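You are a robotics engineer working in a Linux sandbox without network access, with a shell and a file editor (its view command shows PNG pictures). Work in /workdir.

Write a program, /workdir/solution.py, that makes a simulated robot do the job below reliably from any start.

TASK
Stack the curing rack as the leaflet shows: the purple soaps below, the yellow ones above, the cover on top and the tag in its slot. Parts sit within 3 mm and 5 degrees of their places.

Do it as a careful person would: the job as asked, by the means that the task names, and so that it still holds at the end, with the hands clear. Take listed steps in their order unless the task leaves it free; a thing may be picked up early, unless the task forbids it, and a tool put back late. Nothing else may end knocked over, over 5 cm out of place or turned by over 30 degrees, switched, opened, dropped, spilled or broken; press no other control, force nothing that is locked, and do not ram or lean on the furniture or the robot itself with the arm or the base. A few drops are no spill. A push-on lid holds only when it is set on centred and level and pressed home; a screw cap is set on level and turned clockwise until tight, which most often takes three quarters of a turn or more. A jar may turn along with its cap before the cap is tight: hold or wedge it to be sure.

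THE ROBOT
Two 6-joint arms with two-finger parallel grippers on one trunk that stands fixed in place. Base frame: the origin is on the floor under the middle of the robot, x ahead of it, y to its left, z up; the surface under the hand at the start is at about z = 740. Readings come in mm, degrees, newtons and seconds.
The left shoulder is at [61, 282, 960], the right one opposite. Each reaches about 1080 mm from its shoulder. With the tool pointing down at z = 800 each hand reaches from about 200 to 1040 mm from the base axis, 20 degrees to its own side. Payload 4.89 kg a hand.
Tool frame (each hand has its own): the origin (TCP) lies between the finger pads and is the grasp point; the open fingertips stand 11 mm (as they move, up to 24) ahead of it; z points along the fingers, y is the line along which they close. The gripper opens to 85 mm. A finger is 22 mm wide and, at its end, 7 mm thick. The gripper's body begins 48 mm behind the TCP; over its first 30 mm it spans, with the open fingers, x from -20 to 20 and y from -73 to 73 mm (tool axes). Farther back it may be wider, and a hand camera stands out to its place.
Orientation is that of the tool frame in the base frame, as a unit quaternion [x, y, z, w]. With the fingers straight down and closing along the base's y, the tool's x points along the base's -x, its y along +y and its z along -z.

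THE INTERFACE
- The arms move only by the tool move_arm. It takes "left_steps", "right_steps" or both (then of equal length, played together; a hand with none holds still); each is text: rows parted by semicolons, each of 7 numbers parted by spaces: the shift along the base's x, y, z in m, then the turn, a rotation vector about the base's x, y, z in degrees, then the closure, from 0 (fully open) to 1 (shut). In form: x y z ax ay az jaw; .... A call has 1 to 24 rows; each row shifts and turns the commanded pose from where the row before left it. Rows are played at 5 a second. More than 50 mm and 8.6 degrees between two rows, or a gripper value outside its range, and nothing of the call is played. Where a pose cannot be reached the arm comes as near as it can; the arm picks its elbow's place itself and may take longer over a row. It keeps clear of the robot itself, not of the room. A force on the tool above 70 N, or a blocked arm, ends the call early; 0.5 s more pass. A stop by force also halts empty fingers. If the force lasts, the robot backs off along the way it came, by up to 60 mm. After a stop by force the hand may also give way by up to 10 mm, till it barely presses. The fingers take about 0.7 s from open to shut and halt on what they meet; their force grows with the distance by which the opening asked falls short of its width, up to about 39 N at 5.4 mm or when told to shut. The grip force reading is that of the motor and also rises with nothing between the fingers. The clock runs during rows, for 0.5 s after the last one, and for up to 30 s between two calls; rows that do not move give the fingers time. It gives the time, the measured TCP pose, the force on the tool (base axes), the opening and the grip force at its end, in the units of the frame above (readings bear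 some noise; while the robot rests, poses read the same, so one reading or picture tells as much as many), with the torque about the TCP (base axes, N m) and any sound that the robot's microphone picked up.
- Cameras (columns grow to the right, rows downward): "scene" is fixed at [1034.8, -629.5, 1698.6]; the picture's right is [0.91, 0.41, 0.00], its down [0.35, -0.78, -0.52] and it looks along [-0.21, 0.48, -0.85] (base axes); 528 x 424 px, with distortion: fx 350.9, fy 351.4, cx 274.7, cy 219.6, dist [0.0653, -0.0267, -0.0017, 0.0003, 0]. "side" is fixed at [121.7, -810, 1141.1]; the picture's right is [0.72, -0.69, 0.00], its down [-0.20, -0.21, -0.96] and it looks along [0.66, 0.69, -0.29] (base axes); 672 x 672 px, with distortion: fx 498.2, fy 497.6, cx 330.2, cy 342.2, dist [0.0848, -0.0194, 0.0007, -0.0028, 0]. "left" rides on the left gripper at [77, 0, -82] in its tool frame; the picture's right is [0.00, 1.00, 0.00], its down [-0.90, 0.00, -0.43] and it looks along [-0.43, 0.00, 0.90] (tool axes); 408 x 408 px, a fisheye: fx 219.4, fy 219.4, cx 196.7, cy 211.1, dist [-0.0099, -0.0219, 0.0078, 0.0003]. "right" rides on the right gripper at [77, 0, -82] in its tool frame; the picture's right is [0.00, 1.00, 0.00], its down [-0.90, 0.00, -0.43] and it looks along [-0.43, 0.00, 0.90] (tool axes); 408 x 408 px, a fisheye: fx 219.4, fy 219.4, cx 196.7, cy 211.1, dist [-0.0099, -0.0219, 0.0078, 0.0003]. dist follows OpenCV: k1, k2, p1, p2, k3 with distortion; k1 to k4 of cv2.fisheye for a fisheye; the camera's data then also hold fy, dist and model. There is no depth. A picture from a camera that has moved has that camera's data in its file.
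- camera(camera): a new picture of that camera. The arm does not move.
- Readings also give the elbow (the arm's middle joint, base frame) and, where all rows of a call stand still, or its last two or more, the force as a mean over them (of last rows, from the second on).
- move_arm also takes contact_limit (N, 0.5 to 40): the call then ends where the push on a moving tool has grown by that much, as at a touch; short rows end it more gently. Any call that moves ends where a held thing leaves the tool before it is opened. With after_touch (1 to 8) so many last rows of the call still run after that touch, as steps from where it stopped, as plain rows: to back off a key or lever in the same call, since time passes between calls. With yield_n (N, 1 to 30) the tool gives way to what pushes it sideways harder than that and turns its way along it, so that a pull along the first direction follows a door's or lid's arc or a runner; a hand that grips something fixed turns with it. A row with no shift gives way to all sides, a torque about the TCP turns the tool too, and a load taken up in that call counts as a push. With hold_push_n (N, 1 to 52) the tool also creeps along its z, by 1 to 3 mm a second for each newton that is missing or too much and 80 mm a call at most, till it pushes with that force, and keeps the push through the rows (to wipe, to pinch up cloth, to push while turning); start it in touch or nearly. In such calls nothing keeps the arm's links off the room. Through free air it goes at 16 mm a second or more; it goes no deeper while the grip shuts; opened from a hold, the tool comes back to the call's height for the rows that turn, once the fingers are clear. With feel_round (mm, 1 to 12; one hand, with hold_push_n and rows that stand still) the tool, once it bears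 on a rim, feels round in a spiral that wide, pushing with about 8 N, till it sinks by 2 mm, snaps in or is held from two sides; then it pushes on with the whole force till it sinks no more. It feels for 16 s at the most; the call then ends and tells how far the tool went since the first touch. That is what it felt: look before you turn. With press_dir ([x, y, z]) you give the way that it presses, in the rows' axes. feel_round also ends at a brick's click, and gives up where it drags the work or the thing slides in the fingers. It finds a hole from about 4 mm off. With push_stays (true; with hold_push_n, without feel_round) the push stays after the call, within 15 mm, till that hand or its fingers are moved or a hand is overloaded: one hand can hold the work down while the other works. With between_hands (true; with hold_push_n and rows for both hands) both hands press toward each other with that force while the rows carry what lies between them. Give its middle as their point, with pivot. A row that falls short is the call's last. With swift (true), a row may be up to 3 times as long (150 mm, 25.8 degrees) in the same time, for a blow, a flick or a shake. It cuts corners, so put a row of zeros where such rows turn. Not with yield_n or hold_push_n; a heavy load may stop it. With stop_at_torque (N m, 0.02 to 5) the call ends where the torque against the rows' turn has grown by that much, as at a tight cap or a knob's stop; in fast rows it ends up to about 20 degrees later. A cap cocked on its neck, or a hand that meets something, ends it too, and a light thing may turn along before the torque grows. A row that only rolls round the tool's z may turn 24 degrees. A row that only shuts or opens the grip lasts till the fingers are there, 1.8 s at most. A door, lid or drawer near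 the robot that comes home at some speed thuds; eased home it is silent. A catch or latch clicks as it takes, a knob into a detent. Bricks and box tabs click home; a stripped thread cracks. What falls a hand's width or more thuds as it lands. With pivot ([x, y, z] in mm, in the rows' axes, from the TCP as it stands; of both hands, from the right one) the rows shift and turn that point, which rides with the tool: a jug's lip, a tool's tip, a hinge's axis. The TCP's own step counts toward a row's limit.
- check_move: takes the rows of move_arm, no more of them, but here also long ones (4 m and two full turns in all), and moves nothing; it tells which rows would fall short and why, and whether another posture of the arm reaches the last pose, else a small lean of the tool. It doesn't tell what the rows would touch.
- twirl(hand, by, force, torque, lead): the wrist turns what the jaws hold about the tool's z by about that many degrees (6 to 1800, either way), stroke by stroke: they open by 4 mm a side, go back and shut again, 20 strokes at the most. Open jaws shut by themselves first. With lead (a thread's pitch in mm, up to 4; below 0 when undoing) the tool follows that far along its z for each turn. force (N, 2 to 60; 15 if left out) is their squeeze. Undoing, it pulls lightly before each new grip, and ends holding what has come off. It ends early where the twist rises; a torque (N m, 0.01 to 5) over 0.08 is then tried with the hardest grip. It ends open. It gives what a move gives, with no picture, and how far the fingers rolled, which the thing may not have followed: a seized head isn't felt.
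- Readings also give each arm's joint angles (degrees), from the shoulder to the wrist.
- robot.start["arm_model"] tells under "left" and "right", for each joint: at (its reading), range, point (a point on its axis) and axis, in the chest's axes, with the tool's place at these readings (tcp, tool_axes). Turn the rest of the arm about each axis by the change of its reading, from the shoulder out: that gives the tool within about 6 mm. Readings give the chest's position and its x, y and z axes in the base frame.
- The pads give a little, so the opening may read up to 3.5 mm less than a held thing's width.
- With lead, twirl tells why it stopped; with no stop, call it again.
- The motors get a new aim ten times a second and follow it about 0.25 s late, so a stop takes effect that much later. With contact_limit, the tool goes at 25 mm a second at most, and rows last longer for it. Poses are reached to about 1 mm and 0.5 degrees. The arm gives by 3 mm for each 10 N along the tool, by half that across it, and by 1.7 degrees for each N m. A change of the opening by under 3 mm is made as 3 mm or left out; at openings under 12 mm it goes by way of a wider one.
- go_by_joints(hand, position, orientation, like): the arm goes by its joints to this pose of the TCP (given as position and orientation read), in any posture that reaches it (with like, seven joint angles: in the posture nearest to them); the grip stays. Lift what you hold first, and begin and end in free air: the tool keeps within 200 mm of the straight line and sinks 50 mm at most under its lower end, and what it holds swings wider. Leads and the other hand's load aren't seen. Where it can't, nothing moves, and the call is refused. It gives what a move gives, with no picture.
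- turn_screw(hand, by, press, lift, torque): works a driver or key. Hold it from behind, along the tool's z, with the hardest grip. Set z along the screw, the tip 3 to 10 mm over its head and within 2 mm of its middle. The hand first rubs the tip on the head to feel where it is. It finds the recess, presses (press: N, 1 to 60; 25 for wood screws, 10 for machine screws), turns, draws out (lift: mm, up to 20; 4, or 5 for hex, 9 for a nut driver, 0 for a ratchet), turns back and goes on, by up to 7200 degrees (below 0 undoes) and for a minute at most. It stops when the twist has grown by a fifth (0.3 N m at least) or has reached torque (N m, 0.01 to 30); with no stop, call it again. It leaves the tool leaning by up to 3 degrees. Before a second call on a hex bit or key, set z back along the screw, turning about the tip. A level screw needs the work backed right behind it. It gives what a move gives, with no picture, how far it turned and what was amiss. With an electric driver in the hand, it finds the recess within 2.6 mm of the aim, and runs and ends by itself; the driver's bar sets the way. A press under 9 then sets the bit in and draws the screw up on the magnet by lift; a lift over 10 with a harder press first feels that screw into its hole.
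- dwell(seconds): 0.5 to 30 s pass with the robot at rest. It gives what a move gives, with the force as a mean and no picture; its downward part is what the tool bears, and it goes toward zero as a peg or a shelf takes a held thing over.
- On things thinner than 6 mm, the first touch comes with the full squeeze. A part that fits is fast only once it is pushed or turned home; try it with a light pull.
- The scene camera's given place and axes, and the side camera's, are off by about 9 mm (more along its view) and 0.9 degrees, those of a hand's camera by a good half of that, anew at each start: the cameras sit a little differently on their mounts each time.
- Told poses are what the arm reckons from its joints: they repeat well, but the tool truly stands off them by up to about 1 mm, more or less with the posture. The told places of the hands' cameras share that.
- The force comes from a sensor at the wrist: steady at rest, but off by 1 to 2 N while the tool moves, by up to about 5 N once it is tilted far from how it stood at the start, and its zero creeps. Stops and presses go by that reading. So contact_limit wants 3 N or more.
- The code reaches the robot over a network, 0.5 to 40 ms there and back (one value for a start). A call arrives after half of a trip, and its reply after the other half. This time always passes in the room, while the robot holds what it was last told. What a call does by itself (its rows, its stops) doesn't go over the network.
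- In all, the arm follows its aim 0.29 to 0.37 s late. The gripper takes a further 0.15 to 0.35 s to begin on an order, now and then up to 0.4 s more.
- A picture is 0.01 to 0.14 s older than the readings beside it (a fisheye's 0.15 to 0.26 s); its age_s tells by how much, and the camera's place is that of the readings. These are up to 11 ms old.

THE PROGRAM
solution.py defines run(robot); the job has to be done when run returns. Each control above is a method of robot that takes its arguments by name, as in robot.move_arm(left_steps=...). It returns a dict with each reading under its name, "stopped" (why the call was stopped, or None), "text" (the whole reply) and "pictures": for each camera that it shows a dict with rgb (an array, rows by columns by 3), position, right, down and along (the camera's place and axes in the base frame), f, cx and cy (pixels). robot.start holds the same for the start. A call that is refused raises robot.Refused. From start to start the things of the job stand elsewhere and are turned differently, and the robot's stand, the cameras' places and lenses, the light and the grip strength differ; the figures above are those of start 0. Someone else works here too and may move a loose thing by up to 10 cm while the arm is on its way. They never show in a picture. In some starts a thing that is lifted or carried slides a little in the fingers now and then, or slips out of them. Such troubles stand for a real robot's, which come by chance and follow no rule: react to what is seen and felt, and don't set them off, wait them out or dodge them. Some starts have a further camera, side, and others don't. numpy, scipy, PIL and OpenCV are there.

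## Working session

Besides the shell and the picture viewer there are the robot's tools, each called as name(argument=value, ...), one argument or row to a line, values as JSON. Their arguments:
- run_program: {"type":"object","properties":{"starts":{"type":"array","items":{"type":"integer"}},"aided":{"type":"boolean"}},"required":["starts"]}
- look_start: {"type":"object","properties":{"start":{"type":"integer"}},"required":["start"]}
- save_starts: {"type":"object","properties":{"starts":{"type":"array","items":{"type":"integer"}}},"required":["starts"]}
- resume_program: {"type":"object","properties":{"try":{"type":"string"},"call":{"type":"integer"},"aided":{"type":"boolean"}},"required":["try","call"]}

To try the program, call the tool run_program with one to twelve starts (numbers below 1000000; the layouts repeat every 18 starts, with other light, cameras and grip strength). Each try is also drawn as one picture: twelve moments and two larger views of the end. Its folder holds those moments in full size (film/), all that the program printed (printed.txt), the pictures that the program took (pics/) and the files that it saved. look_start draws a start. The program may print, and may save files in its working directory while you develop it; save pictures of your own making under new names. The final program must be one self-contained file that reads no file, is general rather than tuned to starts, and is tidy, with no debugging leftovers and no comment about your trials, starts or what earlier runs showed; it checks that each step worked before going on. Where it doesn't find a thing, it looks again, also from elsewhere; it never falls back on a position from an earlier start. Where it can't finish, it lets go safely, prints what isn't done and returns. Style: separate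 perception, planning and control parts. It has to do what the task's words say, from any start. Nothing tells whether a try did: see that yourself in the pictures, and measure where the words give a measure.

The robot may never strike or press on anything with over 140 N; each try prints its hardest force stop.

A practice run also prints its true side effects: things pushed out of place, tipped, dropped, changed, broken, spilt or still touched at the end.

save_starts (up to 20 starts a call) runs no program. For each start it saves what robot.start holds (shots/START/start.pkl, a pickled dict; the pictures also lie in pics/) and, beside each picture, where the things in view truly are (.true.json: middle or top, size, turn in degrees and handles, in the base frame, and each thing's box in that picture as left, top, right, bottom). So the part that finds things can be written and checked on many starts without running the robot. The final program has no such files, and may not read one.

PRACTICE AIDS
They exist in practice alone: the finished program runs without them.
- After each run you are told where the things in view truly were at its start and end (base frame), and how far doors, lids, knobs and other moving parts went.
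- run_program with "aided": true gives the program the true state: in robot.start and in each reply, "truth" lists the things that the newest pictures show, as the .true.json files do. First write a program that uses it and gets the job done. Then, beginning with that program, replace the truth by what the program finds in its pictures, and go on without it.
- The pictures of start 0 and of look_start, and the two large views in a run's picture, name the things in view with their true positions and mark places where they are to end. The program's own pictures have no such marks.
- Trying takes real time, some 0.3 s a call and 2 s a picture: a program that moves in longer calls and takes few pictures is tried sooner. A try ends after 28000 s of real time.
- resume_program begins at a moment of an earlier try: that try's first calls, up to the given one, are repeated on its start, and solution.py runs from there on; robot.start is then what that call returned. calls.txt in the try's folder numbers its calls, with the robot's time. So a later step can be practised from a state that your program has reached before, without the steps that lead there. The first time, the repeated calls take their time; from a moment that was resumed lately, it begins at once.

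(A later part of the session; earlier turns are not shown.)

```bash
cd /workdir && cat src/00_head.py src/10_geometry.py src/20_models.py
```

```text
"""Stacks the soap curing rack: tag, purple soaps, posts, tray, yellow soaps, posts, cover.

The file has five parts: geometry, models, perception, planning and control.
Lengths are in mm and angles in degrees; poses are 4 x 4 matrices in the robot's base frame.
"""
import contextlib
import copy
import functools
import itertools
from collections import namedtuple

import cv2
import numpy as np
from scipy.optimize import least_squares
from scipy.spatial.transform import Rotation

HANDS = ("left", "right")
X, Y, Z = np.eye(3)


class Trouble(Exception):
    """A step did not work."""


# ======================================================================================
# Geometry
# ======================================================================================

def turn(vector):
    """The rotation matrix of a rotation vector in degrees."""
    return cv2.Rodrigues(np.radians(np.asarray(vector, float)))[0]


def turn_of(rotation):
    """The rotation vector, in degrees, of a rotation matrix."""
    return Rotation.from_matrix(rotation).as_rotvec(degrees=True)


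def frame(position=(0, 0, 0), rotation=np.eye(3)):
    pose = np.eye(4)
    pose[:3, :3], pose[:3, 3] = rotation, position
    return pose


def inverse(pose):
    return frame(-pose[:3, :3].T @ pose[:3, 3], pose[:3, :3].T)


def apply(pose, points):
    return np.asarray(points, float) @ pose[:3, :3].T + pose[:3, 3]


def moved(pose, shift=(0, 0, 0), spin=(0, 0, 0)):
    """The pose shifted, and turned about its own origin, along the base's axes."""
    return frame(pose[:3, 3] + shift, turn(spin) @ pose[:3, :3])


def difference(pose, goal):
    """The shift and the turn that take a pose to a goal."""
    return goal[:3, 3] - pose[:3, 3], turn_of(goal[:3, :3] @ pose[:3, :3].T)


def between(start, end, share):
    shift, spin = difference(start, end)
    return moved(start, share * shift, share * spin)


def norm(vector):
    return np.linalg.norm(vector, axis=-1)


def unit(vector):
    vector = np.asarray(vector, float)
    return vector / np.maximum(norm(vector), 1e-12)[..., None]


def cross(a, b):
    """The cross product of two single vectors."""
    return np.array([a[1] * b[2] - a[2] * b[1], a[2] * b[0] - a[0] * b[2], a[0] * b[1] - a[1] * b[0]])


def heading(vector):
    return np.degrees(np.arctan2(vector[1], vector[0]))


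def tool_axes(closing, pointing):
    """The orientation of a tool that closes along one direction and points along another."""
    return np.column_stack([cross(closing, pointing), closing, pointing])


class Boxes:
    """Oriented boxes: their middles (n, 3), axes (n, 3, 3) and half sizes (n, 3)."""

    def __init__(self, middle, axes, half):
        self.middle, self.axes, self.half = middle, axes, half

    @classmethod
    def spanning(cls, spans):
        """Axis-aligned boxes from rows of x0, x1, y0, y1, z0, z1."""
        spans = np.array(spans, float).reshape(-1, 3, 2)
        return cls(spans.mean(2), np.tile(np.eye(3), (len(spans), 1, 1)), np.ptp(spans, axis=2) / 2)

    @classmethod
    def bar(cls, start, end, across, half_across, half_other):
        """One box from a point to another; `across` is square to that line."""
        start, end = np.asarray(start, float), np.asarray(end, float)
        axes = tool_axes(np.asarray(across, float), unit(end - start))
        return cls((start + end)[None] / 2, axes[None],
                   np.array([[half_other, half_across, norm(end - start) / 2]]))

    @classmethod
    def join(cls, many):
        many = list(many) or [cls.spanning([])]
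        return cls(*(np.concatenate([getattr(b, key) for b in many]) for key in ("middle", "axes", "half")))

    def __getitem__(self, which):
        return Boxes(self.middle[which], self.axes[which], self.half[which])

    def at(self, pose):
        return Boxes(apply(pose, self.middle), pose[:3, :3] @ self.axes, self.half)

    def grown(self, by):
        return Boxes(self.middle, self.axes, self.half + by)

    def corners(self):
        signs = np.array(list(itertools.product((-1, 1), repeat=3)))
        local = signs * self.half[:, None]
        return (self.middle[:, None] + np.einsum("nij,nkj->nki", self.axes, local)).reshape(-1, 3)

    def gap(self, other, enough=40.0):
        """The least separation from other boxes, up to `enough`; below zero where they overlap."""
        reach, other_reach = (np.einsum("nij,nj->ni", np.abs(b.axes), b.half) for b in (self, other))
        apart = np.abs(self.middle[:, None] - other.middle) - reach[:, None] - other_reach
        i, j = np.nonzero(apart.max(2) < enough)
        if not len(i):
            return enough
        a, b = self.axes[i].transpose(0, 2, 1), other.axes[j].transpose(0, 2, 1)
        crossed = np.cross(a[:, :, None], b[:, None]).reshape(-1, 9, 3)
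        ways = np.concatenate([a, b, unit(crossed) * (norm(crossed) > 1e-3)[..., None]], 1)
        spans = sum((np.abs(ways @ axes.transpose(0, 2, 1)) * half[:, None]).sum(2)
                    for axes, half in ((a, self.half[i]), (b, other.half[j])))
        gaps = np.abs(ways @ (other.middle[j] - self.middle[i])[..., None])[..., 0] - spans
        return min(enough, np.where(spans > 0, gaps, -np.inf).max(1).min())

    def cast(self, origin, rays, round_):
        """Distance, box and normal of the first hit of each ray; `round_` boxes are rods along z."""
        depth, which, normal = np.full(len(rays), np.inf), np.full(len(rays), -1), np.zeros((len(rays), 3))
        offset = self.middle - origin
        along = rays @ offset.T
        radius = norm(self.half)
        r, b = np.nonzero(((offset ** 2).sum(1) - along ** 2 < radius ** 2) & (along > -radius))
        if not len(r):
            return depth, which, normal
        start = -np.einsum("nji,nj->ni", self.axes, offset)[b]
        way = np.einsum("nji,nj->ni", self.axes[b], rays[r])
        way[np.abs(way) < 1e-9] = 1e-9
        centre, extent = -start / way, self.half[b] / np.abs(way)
        rod = round_[b]
        flat = (way[rod, :2] ** 2).sum(1)
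        nearest = -(start[rod, :2] * way[rod, :2]).sum(1) / flat
        inside = self.half[b][rod, 0] ** 2 - ((start[rod, :2] + nearest[:, None] * way[rod, :2]) ** 2).sum(1)
        centre[rod, :2] = nearest[:, None]
        extent[rod, :2] = np.where(inside > 0, np.sqrt(np.abs(inside) / flat), -1.0)[:, None]
        enter, face = (centre - extent).max(1), (centre - extent).argmax(1)
        hits = np.nonzero((enter < (centre + extent).min(1)) & (enter > 0))[0]
        hits = hits[np.argsort(-enter[hits])]
        local = -np.eye(3)[face[hits]] * np.sign(way[hits])
        side = rod[hits] & (face[hits] < 2)
        local[side] = unit((start[hits] + enter[hits, None] * way[hits])[side] * (1, 1, 0))
        depth[r[hits]], which[r[hits]] = enter[hits], b[hits]
        normal[r[hits]] = np.einsum("nij,nj->ni", self.axes[b[hits]], local)
        return depth, which, normal


# ======================================================================================
# Models: the parts of the kit, the gripper and the arm
# ======================================================================================

RED, TEAL, PURPLE, YELLOW, GREEN, WOOD, CLOTH, DARK = range(8)

BENCH_HEIGHT = 740.0
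MAT_THICKNESS = 9.0
MAT_HALF = (170.0, 430.0)
HOLES = [(x, y) for x in (54.0, -54.0) for y in (118.0, -118.0)]
BAYS = (-72.3, -24.1, 24.1, 72.3)
DECK_THICKNESS, BAY_DEPTH = 24.0, 12.0
SLOT_X, SLOT_FLOOR, SLOT_DEPTH, SLOT_RIM = -60.2, 16.0, 14.0, 6.0
POST_BODY, PIN_LENGTH = 70.0, 11.0
HALF_TURNS = [frame(rotation=turn(180 * axis)) for axis in (X, Y, Z)]


def span(x, y, z):
    """The span of a box; a single number stands for that much to either side."""
    return [edge for side in (x, y, z) for edge in (sorted(side) if np.ndim(side) else (-side, side))]


class Shape:
    """How a kind of part is made, which poses of it look alike, and how it can rest."""

    def __init__(self, name, pieces, hull, alike=(), stances=(np.eye(3),), rounding=0.0):
        self.name, self.rounding = name, rounding
        self.boxes = Boxes.spanning([piece[1] for piece in pieces])
        self.colours = np.array([piece[0] for piece in pieces])
        self.round = np.array([len(piece) > 2 for piece in pieces])
        self.hull = Boxes.spanning(hull)
        self.alike = [np.eye(4), *alike]
        self.stances = [frame(-apply(frame(rotation=r), self.hull.corners())[:, 2].min() * Z, r)
                        for r in stances]
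        self.size = np.ptp(self.hull.corners(), axis=0)
        self.edges = self._edges()
        self.key = self.colours.min()
        self.inside, self.beside = self._marks()

    def _marks(self):
        """Points just inside the pieces of the part's tell-tale colour, and points just beside them."""
        boxes, rods = self.boxes[self.colours == self.key], self.round[self.colours == self.key]
        corners = boxes.grown(9).corners()
        points = np.random.default_rng(0).uniform(corners.min(0), corners.max(0), (20000, 3))
        offsets = np.abs(points[:, None] - boxes.middle)
        offsets[:, rods, 0] = norm(offsets[:, rods, :2])
        outside = (offsets - boxes.half).max(2).min(1)
        return points[(outside > -6) & (outside < -0.5)][:200], points[(outside > 3.5) & (outside < 9)][:200]

    def _edges(self):
        """Points on the edges, each with the edge's direction: an array (n, 2, 3)."""
        found = []
        step = 2.0 if self.size.max() < 100 else 4.0
        for middle, half, is_rod in zip(self.boxes.middle, self.boxes.half, self.round):
            if is_rod:
                for angle in np.radians(np.arange(0, 360, 15)):
                    out = np.array([np.cos(angle), np.sin(angle), 0.0])
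                    found += [(middle + half[0] * out + end * half[2] * Z, np.cross(Z, out))
                              for end in ((1, -1) if half[2] > 1 else (1,))]
                continue
            for axis, first, second in itertools.product(range(3), (-1, 1), (-1, 1)):
                count = int((2 * half[axis] - 2) / step)
                for along in (np.arange(count) - (count - 1) / 2) * step / half[axis]:
                    found.append((middle + half * np.roll((along, first, second), axis), np.eye(3)[axis]))
        return np.array(found)

    def outline(self, eye):
        """The edges, and the sides of the rods, as seen from a point in the part's own frame."""
        found = [self.edges]
        for middle, half in zip(self.boxes.middle[self.round], self.boxes.half[self.round]):
            towards = (eye - middle) * (1, 1, 0)
            if half[2] > 1 and norm(towards) > half[0]:
                heights = np.arange(1.5 - half[2], half[2] - 1, 2.0)[:, None] * Z
                for side in (-1, 1):
                    out = turn(side * np.degrees(np.arccos(half[0] / norm(towards))) * Z) @ unit(towards)
                    points = middle + half[0] * out + heights
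                    found.append(np.stack([points, np.tile(Z, (len(points), 1))], 1))
        return np.concatenate(found)

    def rounded(self, outline, eye):
        """Where the points of an outline appear, for a single block whose edges are rounded."""
        points = outline[:, 0]
        if not self.rounding:
            return points
        outward = np.sign(points) * (1 - outline[:, 1])
        facing = outward * (eye - points)
        crease = (facing >= 0).all(1, keepdims=True)
        weights = np.where(crease, 1.0, np.abs(facing).sum(1, keepdims=True) - np.abs(facing))
        return points + self.rounding * (unit(outward * weights) - outward)


def end_bars(foot):
    top = foot + DECK_THICKNESS
    bars = [(WOOD, span(67, (106 * s, 130 * s), (foot, top))) for s in (-1, 1)]
    return bars + [(DARK, span((x - 5.5, x + 5.5), (y - 5.5, y + 5.5), (top - 0.1, top + 0.02)), "rod")
                   for x, y in HOLES]


def deck(foot):
    """The pieces and the hull of a frame with four bays, its underside at that height."""
    pieces, hull = end_bars(foot), []
    for s in (-1, 1):
        pieces += [(WOOD, span((43.5 * s, 51.5 * s), 106, (foot, foot + 21))),
                   (WOOD, span((26 * s, 43.5 * s), 106, (foot, foot + BAY_DEPTH)))]
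        pieces += [(RED, span((26 * s, 43.5 * s), (y - 9.5, y + 9.5), (foot + BAY_DEPTH, foot + 20)))
                   for y in 48.2 * np.arange(-2, 3)]
        hull += [span(67, (106 * s, 130 * s), (0, foot + DECK_THICKNESS)),
                 span((26 * s, 51.5 * s), 106, (foot, foot + 21))]
    return pieces, hull


def base_shape():
    pieces, hull = deck(10)
    pieces += [(RED, span(67, (106 * s, 130 * s), (0, 10))) for s in (-1, 1)]
    pieces += [(RED, span(x, 44.8, (10, 30))) for x in ((-68.8, SLOT_X - 2.5), (SLOT_X + 2.5, -51.5))]
    pieces += [(RED, span((SLOT_X - 2.5, SLOT_X + 2.5), (38.2 * s, 44.8 * s), (10, 30))) for s in (-1, 1)]
    pieces += [(DARK, span((SLOT_X - 2.5, SLOT_X + 2.5), 38.2, (10, SLOT_FLOOR)))]
    return Shape("base", pieces, hull + [span((-69, -51), 45, (10, 30))])


def cover_shape():
    handle = span(9, 39.5, (26, 49.5))
    pieces = end_bars(0) + [(WOOD, span((54 * s, 67 * s), 106, (10, 24))) for s in (-1, 1)]
    pieces += [(CLOTH, span(54, 106, (22.5, 23.5))), (RED, span(9.5, 106.5, (23.5, 26))), (RED, handle)]
    return Shape("cover", pieces, [span(67, 130, (0, 26)), handle], HALF_TURNS[2:])


def soap_shape(name, colour):
    return Shape(name, [(colour, span(40, 13, 29))], [span(40, 13, 29)], HALF_TURNS,
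                 [np.eye(3), turn(90 * X), turn(90 * Y)], rounding=2.5)


def post_shape():
    end = POST_BODY / 2
    body = span(10, 10, end)
    pins = [span(5, 5, (end * s, (end + PIN_LENGTH) * s)) for s in (-1, 1)]
    seen = [body] + [span(5, 5, (end * s, (end + PIN_LENGTH - 2) * s)) for s in (-1, 1)]
    return Shape("post", [(RED, piece, "rod") for piece in seen], [body] + pins, HALF_TURNS[:1],
                 [np.eye(3), turn(90 * Y)])


def plain_shape(name, colour, box, *more):
    return Shape(name, [(colour, box)], [box], *more)


BASE = base_shape()
TRAY = Shape("tray", *deck(0), HALF_TURNS[2:])
COVER = cover_shape()
POST = post_shape()
PURPLE_SOAP, YELLOW_SOAP = soap_shape("purple soap", PURPLE), soap_shape("yellow soap", YELLOW)
TAG = plain_shape("tag", TEAL, span(1, 37.5, 20), (), [np.eye(3), turn(90 * Y)])
MAT = plain_shape("mat", GREEN, span(*MAT_HALF, (-MAT_THICKNESS, 0)))
TAG_HOLDER = plain_shape("tag holder", WOOD, span(6, 42, (-20, -10)))
POST_HOLDER = Shape("post holder", [(WOOD, span(13, 13, (-46, -36)), "rod")], [span(13, 13, (-46, -36))])
HOLDERS, HOLDER_DEPTH = {POST: POST_HOLDER, TAG: TAG_HOLDER}, 11.0
DECKS, SOAPS = (BASE, TRAY, COVER), (PURPLE_SOAP, YELLOW_SOAP)
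KIT = {BASE: 1, TRAY: 1, COVER: 1, PURPLE_SOAP: 4, YELLOW_SOAP: 4, POST: 8, TAG: 1}


# The furniture, against the mat: the bench, the shelves at its left end, the board above its back,
# and the room in which the leaflet stands.
BENCH_TOP = Boxes.spanning([span((-212, 700), 625, (-60, -MAT_THICKNESS))])
FURNITURE = Boxes.spanning([span((-600, 800), (640, 1000), (-750, 1500)), span((290, 800), 900, (570, 700))])
LEAFLET = Boxes.spanning([span((0, 200), 290, (0, 300))]).at(frame((215, 0, -MAT_THICKNESS), turn(22 * Y)))

Seat = namedtuple("Seat", "name shape deck place depth")


def level(name, deck_shape, foot, soap, lid):
    """The steps that fill one deck: four soaps, four posts and the deck that goes onto them."""
    top = foot + DECK_THICKNESS
    return [[Seat(f"{soap.name} {n + 1}", soap, deck_shape, (0, y, foot + BAY_DEPTH + soap.size[2] / 2), BAY_DEPTH)
             for n, y in enumerate(BAYS)],
            [Seat(f"{name} post {n + 1}", POST, deck_shape, (x, y, top + POST_BODY / 2), PIN_LENGTH)
             for n, (x, y) in enumerate(HOLES)],
            [Seat(lid.name, lid, deck_shape, (0, 0, top + POST_BODY), PIN_LENGTH)]]


STEPS = [[Seat("tag", TAG, BASE, (SLOT_X, 0, SLOT_FLOOR + TAG.size[2] / 2), SLOT_DEPTH)],
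         *level("lower", BASE, 10, PURPLE_SOAP, TRAY), *level("upper", TRAY, 0, YELLOW_SOAP, COVER)]


def lies_thin(shape, pose):
    """Whether this is the tag lying flat, so that the fingertips reach its edges only by touching the bench."""
    return shape is TAG and abs(pose[2, 0]) > 0.95


class Part:
    """One thing on the bench, where it is believed to be."""

    def __init__(self, shape, pose):
        self.shape, self.pose = shape, pose

    @property
    def position(self):
        return self.pose[:3, 3]

    @property
    def top(self):
        return self.hull().corners()[:, 2].max()

    def hull(self):
        return self.shape.hull.at(self.pose)


class Bench:
    """What is believed to be on the bench: the mat, the kit's parts and the stands they came in."""

    def __init__(self, mat_pose):
        self.mat = Part(MAT, mat_pose)
        self.parts, self.stands = [], []
        self.seated = {}

    def all(self, shape):
        return [part for part in self.parts if part.shape is shape]

    @property
    def base(self):
        return next(iter(self.all(BASE)), None)

    def loose(self, *shapes):
        """The parts of these kinds, or of any kind, that don't belong to the rack yet."""
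        rack = self.rack()
        return [part for part in self.parts if part.shape in (shapes or KIT) and part not in rack]

    def lacking(self):
        """How many parts of each kind have not been found."""
        return {shape: count - len(self.all(shape)) for shape, count in KIT.items() if len(self.all(shape)) < count}

    def waiting(self):
        """The empty seats of the first step that isn't done."""
        empty = ([seat for seat in seats if seat not in self.seated] for seats in STEPS)
        return next((seats for seats in empty if seats), [])

    def open_seats(self):
        """The filled seats that nothing has been stacked over."""
        return [seat for seat in self.seated if self.deck_of(seat) is self.top_deck()]

    def deck_of(self, seat):
        return self.all(seat.deck)[0]

    def place_of(self, seat):
        return self.deck_of(seat).pose @ frame(seat.place)

    def rack(self):
        """The base and all that has been put onto it."""
        return self.all(BASE) + list(self.seated.values())

    def top_deck(self):
        return max((part for part in self.rack() if part.shape in DECKS), key=lambda part: part.position[2])

    def forget(self, part):
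        self.parts.remove(part)
        self.seated = {seat: other for seat, other in self.seated.items() if other is not part}

    def clutter(self):
        """The loose parts that lie on a deck or lean over it."""
        def over(part, deck_):
            column = Boxes.spanning([span(51, 128, (12, 150))]).at(deck_.pose)
            return part is not deck_ and part.hull().gap(column, 1.0) < -1.0

        decks = [part for part in self.parts if part.shape in DECKS]
        return [part for part in self.loose() if any(over(part, deck_) for deck_ in decks)]

    def safe_height(self):
        """A height above all that someone could have pushed into the way."""
        return max([self.mat.position[2] + 50] + [part.top for part in self.loose(*DECKS, *SOAPS)]) + 12

    def shift(self, part, pose):
        """Corrects a part's pose; the whole rack goes with one of its decks."""
        together = self.rack() if part.shape in DECKS and part in self.rack() else [part]
        change = frame(pose[:3, 3], turn(difference(part.pose, pose)[1])) @ frame(-part.position)
        for member in together:
            member.pose = change @ member.pose

    def things(self, without=()):
        return [part for part in self.parts + self.stands if part not in without]

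    def obstacles(self, without=()):
        """Boxes round everything that a hand must not touch; the mat and the bench come first."""
        fixed = Boxes.join([self.mat.shape.hull.grown((4, 4, 0)), BENCH_TOP, FURNITURE, LEAFLET])
        return Boxes.join([fixed.at(self.mat.pose), *(part.hull() for part in self.things(without))])


FULL_OPENING = 85.3


def fingertip(opening):
    """How far the fingertips stand ahead of the TCP; they swing forward as they close."""
    return np.sqrt(57.5 ** 2 - (opening / 2 - 5.65) ** 2) - 33.0


@functools.lru_cache(maxsize=None)
def fingers(opening):
    """The fingers and their links, in the tool frame; the two pads come first."""
    half, tip = opening / 2, fingertip(opening)
    pads = [span(11, (half * s, (half + 7.5) * s), (tip - 38, tip)) for s in (-1, 1)]
    joints = [span(13.5, ((half + 1) * s, (half + out) * s), (tip - back, tip - front))
              for s in (-1, 1) for out, front, back in ((15, 30, 50), (31, 42, 58))]
    links = []
    for s in (-1, 1):
        knuckle, elbow = (0, (half + 7.5) * s, tip - 44.5), (0, (half + 25.5) * s, tip - 51)
        crank = (0, (62.3 - (42.65 - half) ** 2 / 330) * s, -80 + (42.65 - half) * 0.5)
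        links += [Boxes.bar((0, 13.2 * s, -77.5), knuckle, X, 19.5, 6.5), Boxes.bar(crank, elbow, X, 19.5, 8),
                  Boxes.bar((0, 30 * s, -83.5), crank, X, 14, 10)]
    return Boxes.join([Boxes.spanning(pads + joints), *links])


PALM = Boxes.spanning([span(20, 42, (-85, -63)), span(38, 42, (-150, -78))])
COLLAR = Boxes.join(Boxes.spanning([span(55, 23, (-185, -83))]).at(frame(rotation=turn(45 * n * Z))) for n in range(4))
CAMERA_ON_TOOL = frame((77, 0, -82), turn(-25.4 * Y) @ turn(90 * Z))
HAND_CAMERA = Boxes.join([Boxes.spanning([span(24, 24, (-28, 4))]).at(CAMERA_ON_TOOL),
                          Boxes.spanning([span((38, 90), 14, (-135, -100))])])


@functools.lru_cache(maxsize=None)
def gripper(*openings):
    """The room that the hand takes at these openings, with a margin round its body and its camera."""
    return Boxes.join([*map(fingers, openings), PALM.grown(3), COLLAR.grown(1.5), HAND_CAMERA.grown(4)])


POINTING_DOWN = np.diag([-1.0, 1.0, -1.0])
Posture = namedtuple("Posture", "wrist angles ease joints")


class Kinematics:
    """One arm, elbow up. Its wrist angles are pitch, lean and roll against the arm's own plane."""

    LEAST_BEND, MOST_BEND = 12.0, 146.0
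    LEAST_RADIUS = 200.0  # of the wrist, from the axis about which the whole arm swings
    LOWEST_ANGLES, HIGHEST_ANGLES = (-55.0, -62.0, -162.0), (95.0, 62.0, 162.0)

    def __init__(self, model, chest):
        points, axes = apply(chest, model["point"]), np.array(model["axis"]) @ chest[:3, :3].T
        tcp, pointing = apply(chest, model["tcp"]), chest[:3, :3] @ np.array(model["tool_axes"])[:, 2]
        across = axes[1]
        self.shoulder = points[0]
        self.upper_arm = norm(np.cross(points[3] - points[1], across))
        self.forearm = norm(np.cross(points[4] - points[3], across))
        self.tool_length = (tcp - points[5]) @ pointing
        wrist = tcp - self.tool_length * pointing
        self.offset = (wrist - self.shoulder) @ across
        self.wrist_length = norm(np.cross(wrist - points[4], across))

    def _plane(self, wrist):
        """The turn of the arm's plane about the vertical, for a place of the wrist."""
        out = wrist - self.shoulder
        return turn((heading(out) - np.degrees(np.arcsin(np.clip(self.offset / norm(out[:2]), -1, 1)))) * Z)

    def posture(self, tool):
        """The arm's posture for a pose of the tool; its ease is how far it stays from its limits."""
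        wrist = tool[:3, 3] - self.tool_length * tool[:3, 2]
        plane = self._plane(wrist)
        own = plane.T @ tool[:3, :3] @ POINTING_DOWN
        angles = np.degrees([-np.arctan2(own[0, 2], own[2, 2]), -np.arcsin(np.clip(own[1, 2], -1, 1)),
                             np.arctan2(own[1, 0], own[1, 1])])
        across, outward = plane[:, 1], unit(plane @ (own[2, 2], 0, -own[0, 2]))
        knuckle = wrist - self.wrist_length * outward
        end = knuckle - self.offset * across
        reach = norm(end - self.shoulder)
        cosine = (reach ** 2 - self.upper_arm ** 2 - self.forearm ** 2) / (2 * self.upper_arm * self.forearm)
        bend = np.degrees(np.arccos(np.clip(cosine, -1, 1)))
        rise = np.degrees(np.arcsin(np.clip(self.forearm * np.sin(np.radians(bend)) / reach, -1, 1)))
        elbow = self.shoulder + self.upper_arm * turn(-rise * across) @ unit(end - self.shoulder)
        ease = min(0.55 * (bend - self.LEAST_BEND), self.MOST_BEND - bend,
                   0.3 * (norm((wrist - self.shoulder)[:2]) - self.LEAST_RADIUS),
                   *(angles - self.LOWEST_ANGLES), *(self.HIGHEST_ANGLES - angles))
        return Posture(wrist, angles, ease, (elbow, end, knuckle, across, outward))

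    def links(self, tool, posture):
        """Boxes round the arm's links."""
        elbow, end, knuckle, across, outward = posture.joints
        inward = np.sign(self.offset) * across
        bars = [(tool[:3, 3] - 150 * tool[:3, 2], posture.wrist - 62 * tool[:3, 2], outward, 44, 44),
                (knuckle - 62 * outward, posture.wrist, across, 44, 44),
                (end - 55 * inward, knuckle, outward, 46, 46),
                (elbow, end, across, 55, 50),
                (self.shoulder + 138 * inward, elbow + 138 * inward, across, 70, 60)]
        return Boxes.join(Boxes.bar(*bar) for bar in bars)

    def body(self, tool, opening=FULL_OPENING):
        """Boxes round the arm and its hand, with the berth that the other arm has to give them."""
        return Boxes.join([self.links(tool, self.posture(tool)), gripper(round(opening)).at(tool)]).grown(15)

    def tool(self, wrist, angles, height):
        """The pose of the tool with the wrist over a place and the TCP at a height."""
        pitch, lean, roll = angles
        axes = self._plane(wrist) @ turn(-pitch * Y) @ turn(lean * X) @ turn(roll * Z) @ POINTING_DOWN
        return frame((*(wrist + self.tool_length * axes[:, 2])[:2], height), axes)
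```

```bash
cd /workdir && sed -n 1,400p src/30_perception.py
```

```text
# ======================================================================================
# Perception: pictures in, poses of parts out
# ======================================================================================

MAT_HUE = (-0.22, -0.10)  # the logarithms of red and of blue over green


def ramp(values, low, high):
    return np.clip((values - low) / (high - low), 0, 1)


def sample(image, pixels):
    """The image's values between its pixels, zero outside of it."""
    flat = np.asarray(pixels, np.float32).reshape(-1, 2)
    padded = np.concatenate([flat, np.zeros((-len(flat) % 1024 + 1024, 2), np.float32)])
    values = cv2.remap(image, padded.reshape(-1, 1024, 2), None, cv2.INTER_LINEAR)
    return values.reshape(len(padded), -1)[:len(flat)].reshape(pixels.shape[:-1] + image.shape[2:])


def mat_pixels(red, blue, bright):
    """A mask of the pixels that show the mat: the greenest of the large areas, if its hue is about the mat's."""
    lit = (bright > 45) & (np.abs(red - MAT_HUE[0]) < 0.3) & (np.abs(blue - MAT_HUE[1]) < 0.3)
    if lit.sum() < 4000:
        return np.zeros_like(lit)
    hue = np.sort(red[lit])[2000]
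    for width in (0.06, 0.06, 0.06, 0.1):
        mat = lit & (np.abs(red - hue) < width)
        hue = np.median(red[mat])
    return mat & (hue < MAT_HUE[0] + 0.22)


def colour_maps(rgb, casts):
    """How much each pixel looks like each of the kit's colours.

    The mat gives the white balance; `casts` gathers what it has given in this camera's pictures.
    """
    smooth = cv2.GaussianBlur(rgb, (0, 0), 0.6)
    logs = np.log(smooth + 4)
    red, blue, bright = logs[..., 0] - logs[..., 1], logs[..., 2] - logs[..., 1], smooth.max(2)
    mat, level = mat_pixels(red, blue, bright), 110.0
    if mat.sum() > 2000:
        casts.append((np.median(red[mat]) - MAT_HUE[0], np.median(blue[mat]) - MAT_HUE[1]))
        level = np.median(bright[mat])
    if casts:
        red, blue = (hue - cast for hue, cast in zip((red, blue), np.median(casts, 0)))
    lit, warm = ramp(bright, 0.15 * level, 0.3 * level), ramp(red, -0.12, -0.04)
    maps = np.empty((GREEN + 1,) + red.shape, np.float32)
    maps[RED] = lit * ramp(red + 0.3 * blue, 0.16, 0.26)
    teal = lit * ramp(-red, 0.29, 0.39) * ramp(blue, -0.35, -0.2)
    maps[TEAL] = cv2.morphologyEx(teal, cv2.MORPH_CLOSE, np.ones((9, 9)))
    maps[PURPLE] = lit * warm * ramp(blue, -0.02, 0.1) * ramp(bright, 0.35 * level, 0.55 * level)
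    maps[YELLOW] = lit * warm * ramp(-blue - 2.2 * red, 0.12, 0.35) * ramp(-blue, 0.18, 0.3)
    maps[GREEN] = lit * (1 - warm) * ramp(blue, -0.35, -0.25) * (1 - maps[TEAL])
    return maps


class Mount:
    """How a camera truly sits against where it is told to be, and the colour casts of its pictures."""

    def __init__(self):
        self.error = np.zeros(6)
        self.calibrated = False
        self.casts = []

    def pose(self, error=None):
        error = self.error if error is None else error
        return frame(error[:3], turn(error[3:]))


class View:
    """One picture. For a hand's camera it also knows where the hand's own fingers hide things."""

    FIELD = np.radians(59.0)

    def __init__(self, picture, mount, tool=None, opening=FULL_OPENING):
        axes = np.column_stack([picture["right"], picture["down"], picture["along"]])
        self.told = frame(picture["position"], Rotation.from_matrix(axes).as_matrix())
        self.mount, self.tool = mount, tool
        self.focal = np.array([picture["f"], picture.get("fy", picture["f"])], float)
        self.centre = np.array([picture["cx"], picture["cy"]], float)
        self.fisheye = picture.get("model") == "fisheye"
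        self.lens = np.concatenate([np.ravel(picture.get("dist", [])), np.zeros(5)])[:5]
        rgb = np.asarray(picture["rgb"], np.float32)
        self.colours = colour_maps(rgb, mount.casts)
        self.tones = cv2.GaussianBlur(np.sqrt(rgb + 10), (0, 0), 0.7)
        self.own = Boxes.join([] if tool is None else [fingers(round(opening)).at(tool), PALM.at(tool)])

    @property
    def pose(self):
        return self.told @ self.mount.pose()

    @property
    def eye(self):
        return self.pose[:3, 3]

    def project(self, points, pose=None):
        """The pixels of points; far outside the picture for those that are out of view."""
        pose = self.pose if pose is None else pose
        local = (points - pose[:3, 3]) @ pose[:3, :3]
        off_axis = np.maximum(norm(local[..., :2]), 1e-9)
        angle = np.arctan2(off_axis, local[..., 2])
        k = self.lens
        if self.fisheye:
            s = angle ** 2
            radius = angle * (1 + s * (k[0] + s * (k[1] + s * (k[2] + s * k[3]))))
        else:
            s = np.tan(np.minimum(angle, 0.9)) ** 2
            radius = np.where(angle < 0.9, np.sqrt(s) * (1 + s * (k[0] + s * (k[1] + s * k[4]))), 10.0)
        return self.centre + self.focal * local[..., :2] * (radius / off_axis)[..., None]

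    def rays(self, step):
        """The directions of every so many pixels of a hand camera's picture."""
        height, width = self.tones.shape[:2]
        grid = np.stack(np.meshgrid(np.arange(0, width, step), np.arange(0, height, step)), -1) + (step - 1) / 2
        flat, angles = (grid - self.centre) / self.focal, np.linspace(0, 1.4, 100)
        angle = np.interp(norm(flat), angles * np.polyval([*self.lens[3::-1], 1], angles ** 2), angles)[..., None]
        return np.concatenate([unit(flat) * np.sin(angle), np.cos(angle)], -1) @ self.pose[:3, :3].T

    def covers(self, points, margin=2.0):
        """Which points lie in the picture and are not behind the hand's own fingers."""
        pixels, rays = self.project(points), unit(points - self.eye)
        size = np.array(self.tones.shape[1::-1])
        inside = (pixels > 3).all(1) & (pixels < size - 4).all(1) & (rays @ self.pose[:3, 2] > np.cos(self.FIELD))
        hidden = self.own.grown(margin).cast(self.eye, rays, np.zeros(len(self.own.half), bool))[0]
        return inside & (hidden > norm(points - self.eye))

    def open_area(self):
        """A mask of the pixels that show the room and not the hand."""
        height, width = self.tones.shape[:2]
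        mask = np.ones((height, width), np.float32)
        if self.tool is not None:
            pixels = np.stack(np.meshgrid(np.arange(width), np.arange(height)), -1)
            mask[norm((pixels - self.centre) / self.focal) > self.FIELD - 0.03] = 0
            weights = np.linspace(0, 1, 5)[:, None, None, None]
            for corners in self.own.grown(3.0).corners().reshape(-1, 8, 3):
                points = (corners[:, None] * weights + corners * (1 - weights)).reshape(-1, 3)
                cv2.fillConvexPoly(mask, cv2.convexHull(self.project(points).astype(np.int32)), 0)
        return mask


class Scene:
    """Parts gathered for casting rays at them."""

    def __init__(self, parts):
        self.boxes = Boxes.join(part.shape.boxes.at(part.pose) for part in parts)
        self.round = np.concatenate([part.shape.round for part in parts])
        self.colours = np.concatenate([part.shape.colours for part in parts] + [[-1]])

    def cast(self, eye, points):
        """Depth, colour and normal of what is first met on the way to each point."""
        depth, which, normal = self.boxes.cast(eye, unit(points - eye), self.round)
        return np.minimum(depth, 1e4), self.colours[which], normal


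def visible_edges(part, view, others):
    """The points of a part's edges that a view should show, the ways across them in the picture,
    and whether the part's tell-tale colour begins there (1), ends there (-1) or neither (0)."""
    eye = view.eye
    outline = part.shape.outline(apply(inverse(part.pose), eye))
    outline = outline[view.covers(apply(part.pose, outline[:, 0]))]
    points, tangents = apply(part.pose, outline[:, 0]), outline[:, 1] @ part.pose[:3, :3].T
    distance = norm(points - eye)
    sideways = np.cross(tangents, unit(points - eye))
    aside = unit(sideways) * (0.7 * distance / view.focal[0])[:, None]
    scene = Scene([part] + [other for other in others if other is not part])
    one, other = scene.cast(eye, points + aside), scene.cast(eye, points - aside)
    differs = (one[1] != other[1]) | ((one[2] * other[2]).sum(1) < 0.9) | (np.abs(one[0] - other[0]) > 12)
    keep = differs & (scene.cast(eye, points)[0] > distance - 0.8) & (norm(sideways) > 0.25)
    pixels = view.project(points)
    across = unit(view.project(points + 0.1 * tangents) - pixels)[:, ::-1] * (1, -1)
    across *= np.sign((across * (view.project(points + aside) - pixels)).sum(1))[:, None]
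    begins = (one[1] == part.shape.key).astype(int) - (other[1] == part.shape.key)
    return part.shape.rounded(outline[keep], apply(inverse(part.pose), eye)), across[keep], begins[keep]


class Trace:
    """The contrast that a view shows along lines across the expected edges of a part.

    Neighbouring lines err alike, so all of a view's lines together count as WORTH at the most.
    """

    STEP = 0.5
    WORTH = 40

    def __init__(self, part, view, others, reach):
        self.part, self.view = part, view
        self.local, self.across, begins = visible_edges(part, view, others)
        self.pixels = view.project(apply(part.pose, self.local))
        self.slack = np.maximum(0.8, 0.5 * view.focal[0] / norm(apply(part.pose, self.local) - view.eye))
        self.worth = np.full(len(self.local), self.WORTH / max(len(self.local), 100))
        self.offsets = np.arange(-reach - 0.5, reach + 0.6, self.STEP)
        steps = np.arange(-reach - 1.5, reach + 1.6, self.STEP)
        lines = self.pixels[:, None] + steps[:, None] * self.across[:, None]
        along = self.across[:, None, ::-1] * (1, -1)
        tones = sum(sample(view.tones, lines + shift * along) for shift in (-1, 0, 1)) / 3
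        self.contrast = norm(tones[:, 4:] - tones[:, :-4])
        lines, colour = lines[:, 2:-2], view.colours[part.shape.key]
        step = sample(colour, lines + 2 * self.across[:, None]) - sample(colour, lines - 2 * self.across[:, None])
        self.support = np.where(begins[:, None] != 0, 0.2 + 0.8 * ramp(begins[:, None] * step, 0.05, 0.4), 1.0)

    def offsets_for(self, pose, camera=None):
        """How far the edges would lie from where they were expected, for other poses."""
        return ((self.view.project(apply(pose, self.local), camera) - self.pixels) * self.across).sum(1)

    def peaks(self, reach):
        """The offset of the likeliest edge on each line, and a weight: zero where there is none."""
        before, at, after = self.contrast[:, :-2], self.contrast[:, 1:-1], self.contrast[:, 2:]
        offsets = self.offsets[1:-1]
        merit = self.support[:, 1:-1] * at * (at >= before) * (at > after) * np.exp(-(offsets / reach) ** 2)
        rows, best = np.arange(len(at)), merit.argmax(1)
        before, at, after = before[rows, best], at[rows, best], after[rows, best]
        fine = 0.5 * self.STEP * (before - after) / np.minimum(before + after - 2 * at, -1e-6)
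        weight = ramp(at, 0.25, 1.2) * self.support[rows, best + 1] * (merit[rows, best] > 0)
        return offsets[best] + np.clip(fine, -0.5, 0.5), weight


Fit = namedtuple("Fit", "pose share count")


def varied(pose, change, axes):
    return moved(pose, axes @ change[:3], axes @ change[3:])


def align(part, views, others, spread, axes):
    """Searches within the spread for the pose whose edges meet the most contrast."""
    traces = [Trace(part, view, others, 14) for view in views]
    contrast = np.concatenate([trace.contrast for trace in traces])
    if len(contrast) < 10:
        return part.pose
    merit = np.concatenate([trace.support for trace in traces]) * contrast / (contrast + 1.0)
    slopes = np.column_stack([np.concatenate([t.offsets_for(varied(part.pose, step, axes)) for t in traces])
                              for step in 0.1 * np.diag(spread)]) / 0.1
    rows = np.arange(len(merit))[::1 + len(merit) // 300]
    dice = np.random.default_rng(0)
    elite = np.zeros((1, 6))
    for width, blur in ((1.0, 3.0), (0.4, 2.0), (0.2, 1.0), (0.08, 0.5), (0.04, 0.5)):
        smooth = cv2.GaussianBlur(merit, (21, 1), blur)
        tries = np.concatenate([elite, elite[dice.integers(len(elite), size=900)] + width * dice.normal(size=(900, 6))])
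        columns = np.rint((tries @ slopes[rows].T - traces[0].offsets[0]) / Trace.STEP).astype(int)
        scores = smooth[rows, np.clip(columns, 0, merit.shape[1] - 1)].mean(1) - 0.002 * (tries ** 2).sum(1)
        elite = tries[np.argsort(-scores)[:12]]
    return varied(part.pose, elite[0] * spread, axes)


def fit(part, views, others, spread, axes=np.eye(3), search=True):
    """Fits a part to the edges in views. `spread`: how far off it may be, along and about the axes."""
    spread = np.asarray(spread, float)
    trial = Part(part.shape, part.pose)
    others = [other for other in others if other is not part]
    if search:
        trial.pose = align(trial, views, others, spread, axes)
    for reach in (2.5, 1.5, 1.2):
        traces = [Trace(trial, view, others, 3) for view in views]
        seen, weight = (np.concatenate(v) for v in zip(*(trace.peaks(reach) for trace in traces)))
        if len(seen) < 10:
            return Fit(part.pose, 0.0, len(seen))
        slopes = np.column_stack([np.concatenate([t.offsets_for(varied(trial.pose, step, axes)) for t in traces])
                                  for step in 0.01 * np.eye(6)]) / 0.01
        strayed = np.concatenate([axes.T @ v for v in difference(part.pose, trial.pose)])
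        change, worth = np.zeros(6), np.concatenate([trace.worth for trace in traces])
        for _ in range(6):
            trust = worth * weight / (1 + ((slopes @ change - seen) / (0.35 * reach)) ** 2) ** 2
            change = np.linalg.solve(slopes.T * trust @ slopes + np.diag(spread ** -2),
                                     slopes.T @ (trust * seen) - strayed / spread ** 2)
        trial.pose = varied(trial.pose, change, axes)
    slack = np.concatenate([trace.slack for trace in traces])
    return Fit(trial.pose, np.mean((np.abs(slopes @ change - seen) < slack) & (weight > 0.1)), len(seen))


def calibrate(mount, part, views):
    """Finds the mount's error and the pose of a part that lies level on the mat from views of it.

    Returns the share of the part's edges that the views then bear out.
    """
    level_ = frame((*part.position[:2], BENCH_HEIGHT + MAT_THICKNESS), turn(heading(part.pose[:3, 0]) * Z))
    spread, values = np.array([5, 5, 9, 0.5, 0.5, 0.5, 30, 30, 0.8, 0.15, 0.15, 5]), np.zeros(12)

    def misses(guess):
        camera, pose = mount.pose(guess[:6]), varied(level_, guess[6:], np.eye(3))
        return np.concatenate([trace.offsets_for(pose, trace.view.told @ camera) for trace in traces]) - seen

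    mount.error, part.pose = values[:6], level_
    for doubt in ((6, 6, 8, 0.7, 0.7, 2), (3, 3, 3, 0.4, 0.4, 1), (1, 1, 1, 0.2, 0.2, 0.3)):
        traces = [Trace(Part(part.shape, fit(part, [view], [], doubt).pose), view, [], 3) for view in views]
        seen, weight = (np.concatenate(v) for v in zip(*(trace.peaks(1.5) for trace in traces)))
        worth = np.concatenate([trace.worth for trace in traces])
        for tolerance in (10.0, 5.0, 3.0, 2.0, 1.5, 1.5):
            miss = misses(values)
            slopes = np.column_stack([misses(values + step) - miss for step in 0.01 * np.eye(12)]) / 0.01
            trust = worth * weight / (1 + (miss / tolerance) ** 2) ** 2
            values = values - np.linalg.solve(slopes.T * trust @ slopes + np.diag(spread ** -2),
                                              slopes.T @ (trust * miss) + values / spread ** 2)
        mount.error, part.pose = values[:6], varied(level_, values[6:], np.eye(3))
    return np.mean((np.abs(misses(values)) < 1.0) & (weight > 0.1))


def colour_shown(part, views, others):
    """How much of its colour the views show at the part's visible marks: those on it and those beside it."""
    shape, shown = part.shape, ([], [])
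    alone, scene = Scene([part]), Scene([part] + [other for other in others if other is not part])
    for view in views:
        for marks, values in zip((shape.inside, shape.beside), shown):
            points = apply(part.pose, marks)
            points = points[view.covers(points)]
            depth, colour, _ = scene.cast(view.eye, points)
            expected = colour == shape.key
            if marks is shape.inside:
                expected &= depth > alone.cast(view.eye, points)[0] - 0.1
            else:
                expected = ~expected
            values.extend(sample(view.colours[shape.key], view.project(points[expected])))
    return shown


def likeness(part, views, others):
    """How much more of its colour the views show on a part than beside it."""
    on, beside = colour_shown(part, views, others)
    return np.mean(on or [0]) - np.mean(beside or [0])


def gone(part, views, others):
    """Whether views that ought to show a part well show something else there."""
    on, beside = colour_shown(part, views, others)
    return len(on) >= 80 and np.mean(on) - np.mean(beside or [0]) < (0.05 if part.shape is TAG else 0.25)


class Volume:
    """The colours that views agree on, on a grid over the bench. Where one sees the mat, there is air."""

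    def __init__(self, views, pose, half, heights, step, farthest):
        self.pose, self.heights, self.step = pose, np.asarray(heights, float), step
        self.xs, self.ys = (np.arange(-h, h, step) for h in half)
        self.colours = np.zeros((GREEN + 1, len(heights), len(self.xs), len(self.ys)), np.float32)
        self.seen = np.zeros_like(self.colours[0])
        grid = np.stack(np.meshgrid(self.xs, self.ys, [0.0], indexing="ij"), -1)[:, :, 0]
        for level_, height in enumerate(heights):
            points, total, empty = apply(pose, grid + height * Z), 0.3, 0.0
            for view in views:
                pixels = view.project(points)
                weight = sample(view.open_area, pixels) * ramp(-norm(points - view.eye) / farthest, -1, -0.7)
                weight *= 0.4 if view.tool is None else 1.0
                total = total + weight
                shown = np.array([weight * sample(image, pixels) for image in view.colours])
                self.colours[:, level_] += shown
                empty = np.maximum(empty, shown[GREEN])
            self.colours[:, level_] /= total
            self.seen[level_] = 1 - 0.3 / total
            self.colours[[RED, PURPLE, YELLOW], level_] *= 1 - 0.8 * empty

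    def matches(self, colour, inside, beside, yaws, count, apart):
        """The best places for a pattern of points, as (score, pose); none nearer to another than `apart`."""
        pad = int(norm(np.concatenate([inside, beside])[:, :2]).max() / self.step) + 2
        layers = np.pad(self.colours[colour], ((0, 0), (pad, pad), (pad, pad)))
        rows, columns = len(self.xs), len(self.ys)
        scores = np.zeros((len(yaws), rows, columns), np.float32)
        for score, yaw in zip(scores, yaws):
            for points, sign in ((inside, 1), (beside, -1)):
                cells = np.rint(points @ turn(yaw * Z).T / self.step).astype(int) + pad
                levels = np.abs(points[:, 2:] - self.heights).argmin(1)
                total = np.zeros_like(score)
                for k, (i, j, _) in zip(levels, cells):
                    total += layers[k, i:i + rows, j:j + columns]
                score += sign * total / len(points)
        best, found = scores.max(0), []
        for _ in range(count):
            i, j = np.unravel_index(best.argmax(), best.shape)
            place = frame((self.xs[i], self.ys[j], 0), turn(yaws[scores[:, i, j].argmax()] * Z))
            found.append((best[i, j], self.pose @ place))
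            best[np.hypot(self.xs[:, None] - self.xs[i], self.ys - self.ys[j]) < apart] = -1
        return found


def find_mat(views):
    """The pose of the mat's middle with its x away from the robot, or None where it isn't seen.

    It is the rectangle within reach that holds the most green and is seen to have none round it.
    """
    volume = Volume(views, frame((700, 0, BENCH_HEIGHT + MAT_THICKNESS)), (650, 1100), [0], 6.0, 4000)
    green = 2 * volume.colours[GREEN, 0] - volume.seen[0]
    in_reach = np.hypot(volume.xs[:, None] + volume.pose[0, 3], volume.ys) < 1050
    offsets = volume.step * (np.indices((175, 175)).transpose(1, 2, 0) - 87)
    found = []
    for yaw in np.arange(-90, 90, 1.0):
        outside = (np.abs(offsets @ turn(yaw * Z)[:2, :2]) - MAT_HALF).max(2)
        on, beside = ramp(-outside, -3, 3), ramp(outside, -3, 3) * (outside < 50)
        pattern = (on / on.sum() - beside / beside.sum()).astype(np.float32)
        scores = in_reach * cv2.filter2D(green, -1, pattern, borderType=cv2.BORDER_CONSTANT)
        i, j = np.unravel_index(scores.argmax(), scores.shape)
        found.append((scores[i, j], volume.pose @ frame((volume.xs[i], volume.ys[j], 0), turn(yaw * Z))))
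    score, pose = max(found, key=lambda match: match[0])
    if score < 0.3:
        return None
    return pose if pose[:2, 0] @ pose[:2, 3] > 0 else pose @ HALF_TURNS[2]


def proposals(shape, volume):
    """Poses in which a kind of part may be resting in a volume, the likeliest first."""
    found, above = [], 1e3 * Z
    for stance in shape.stances:
```

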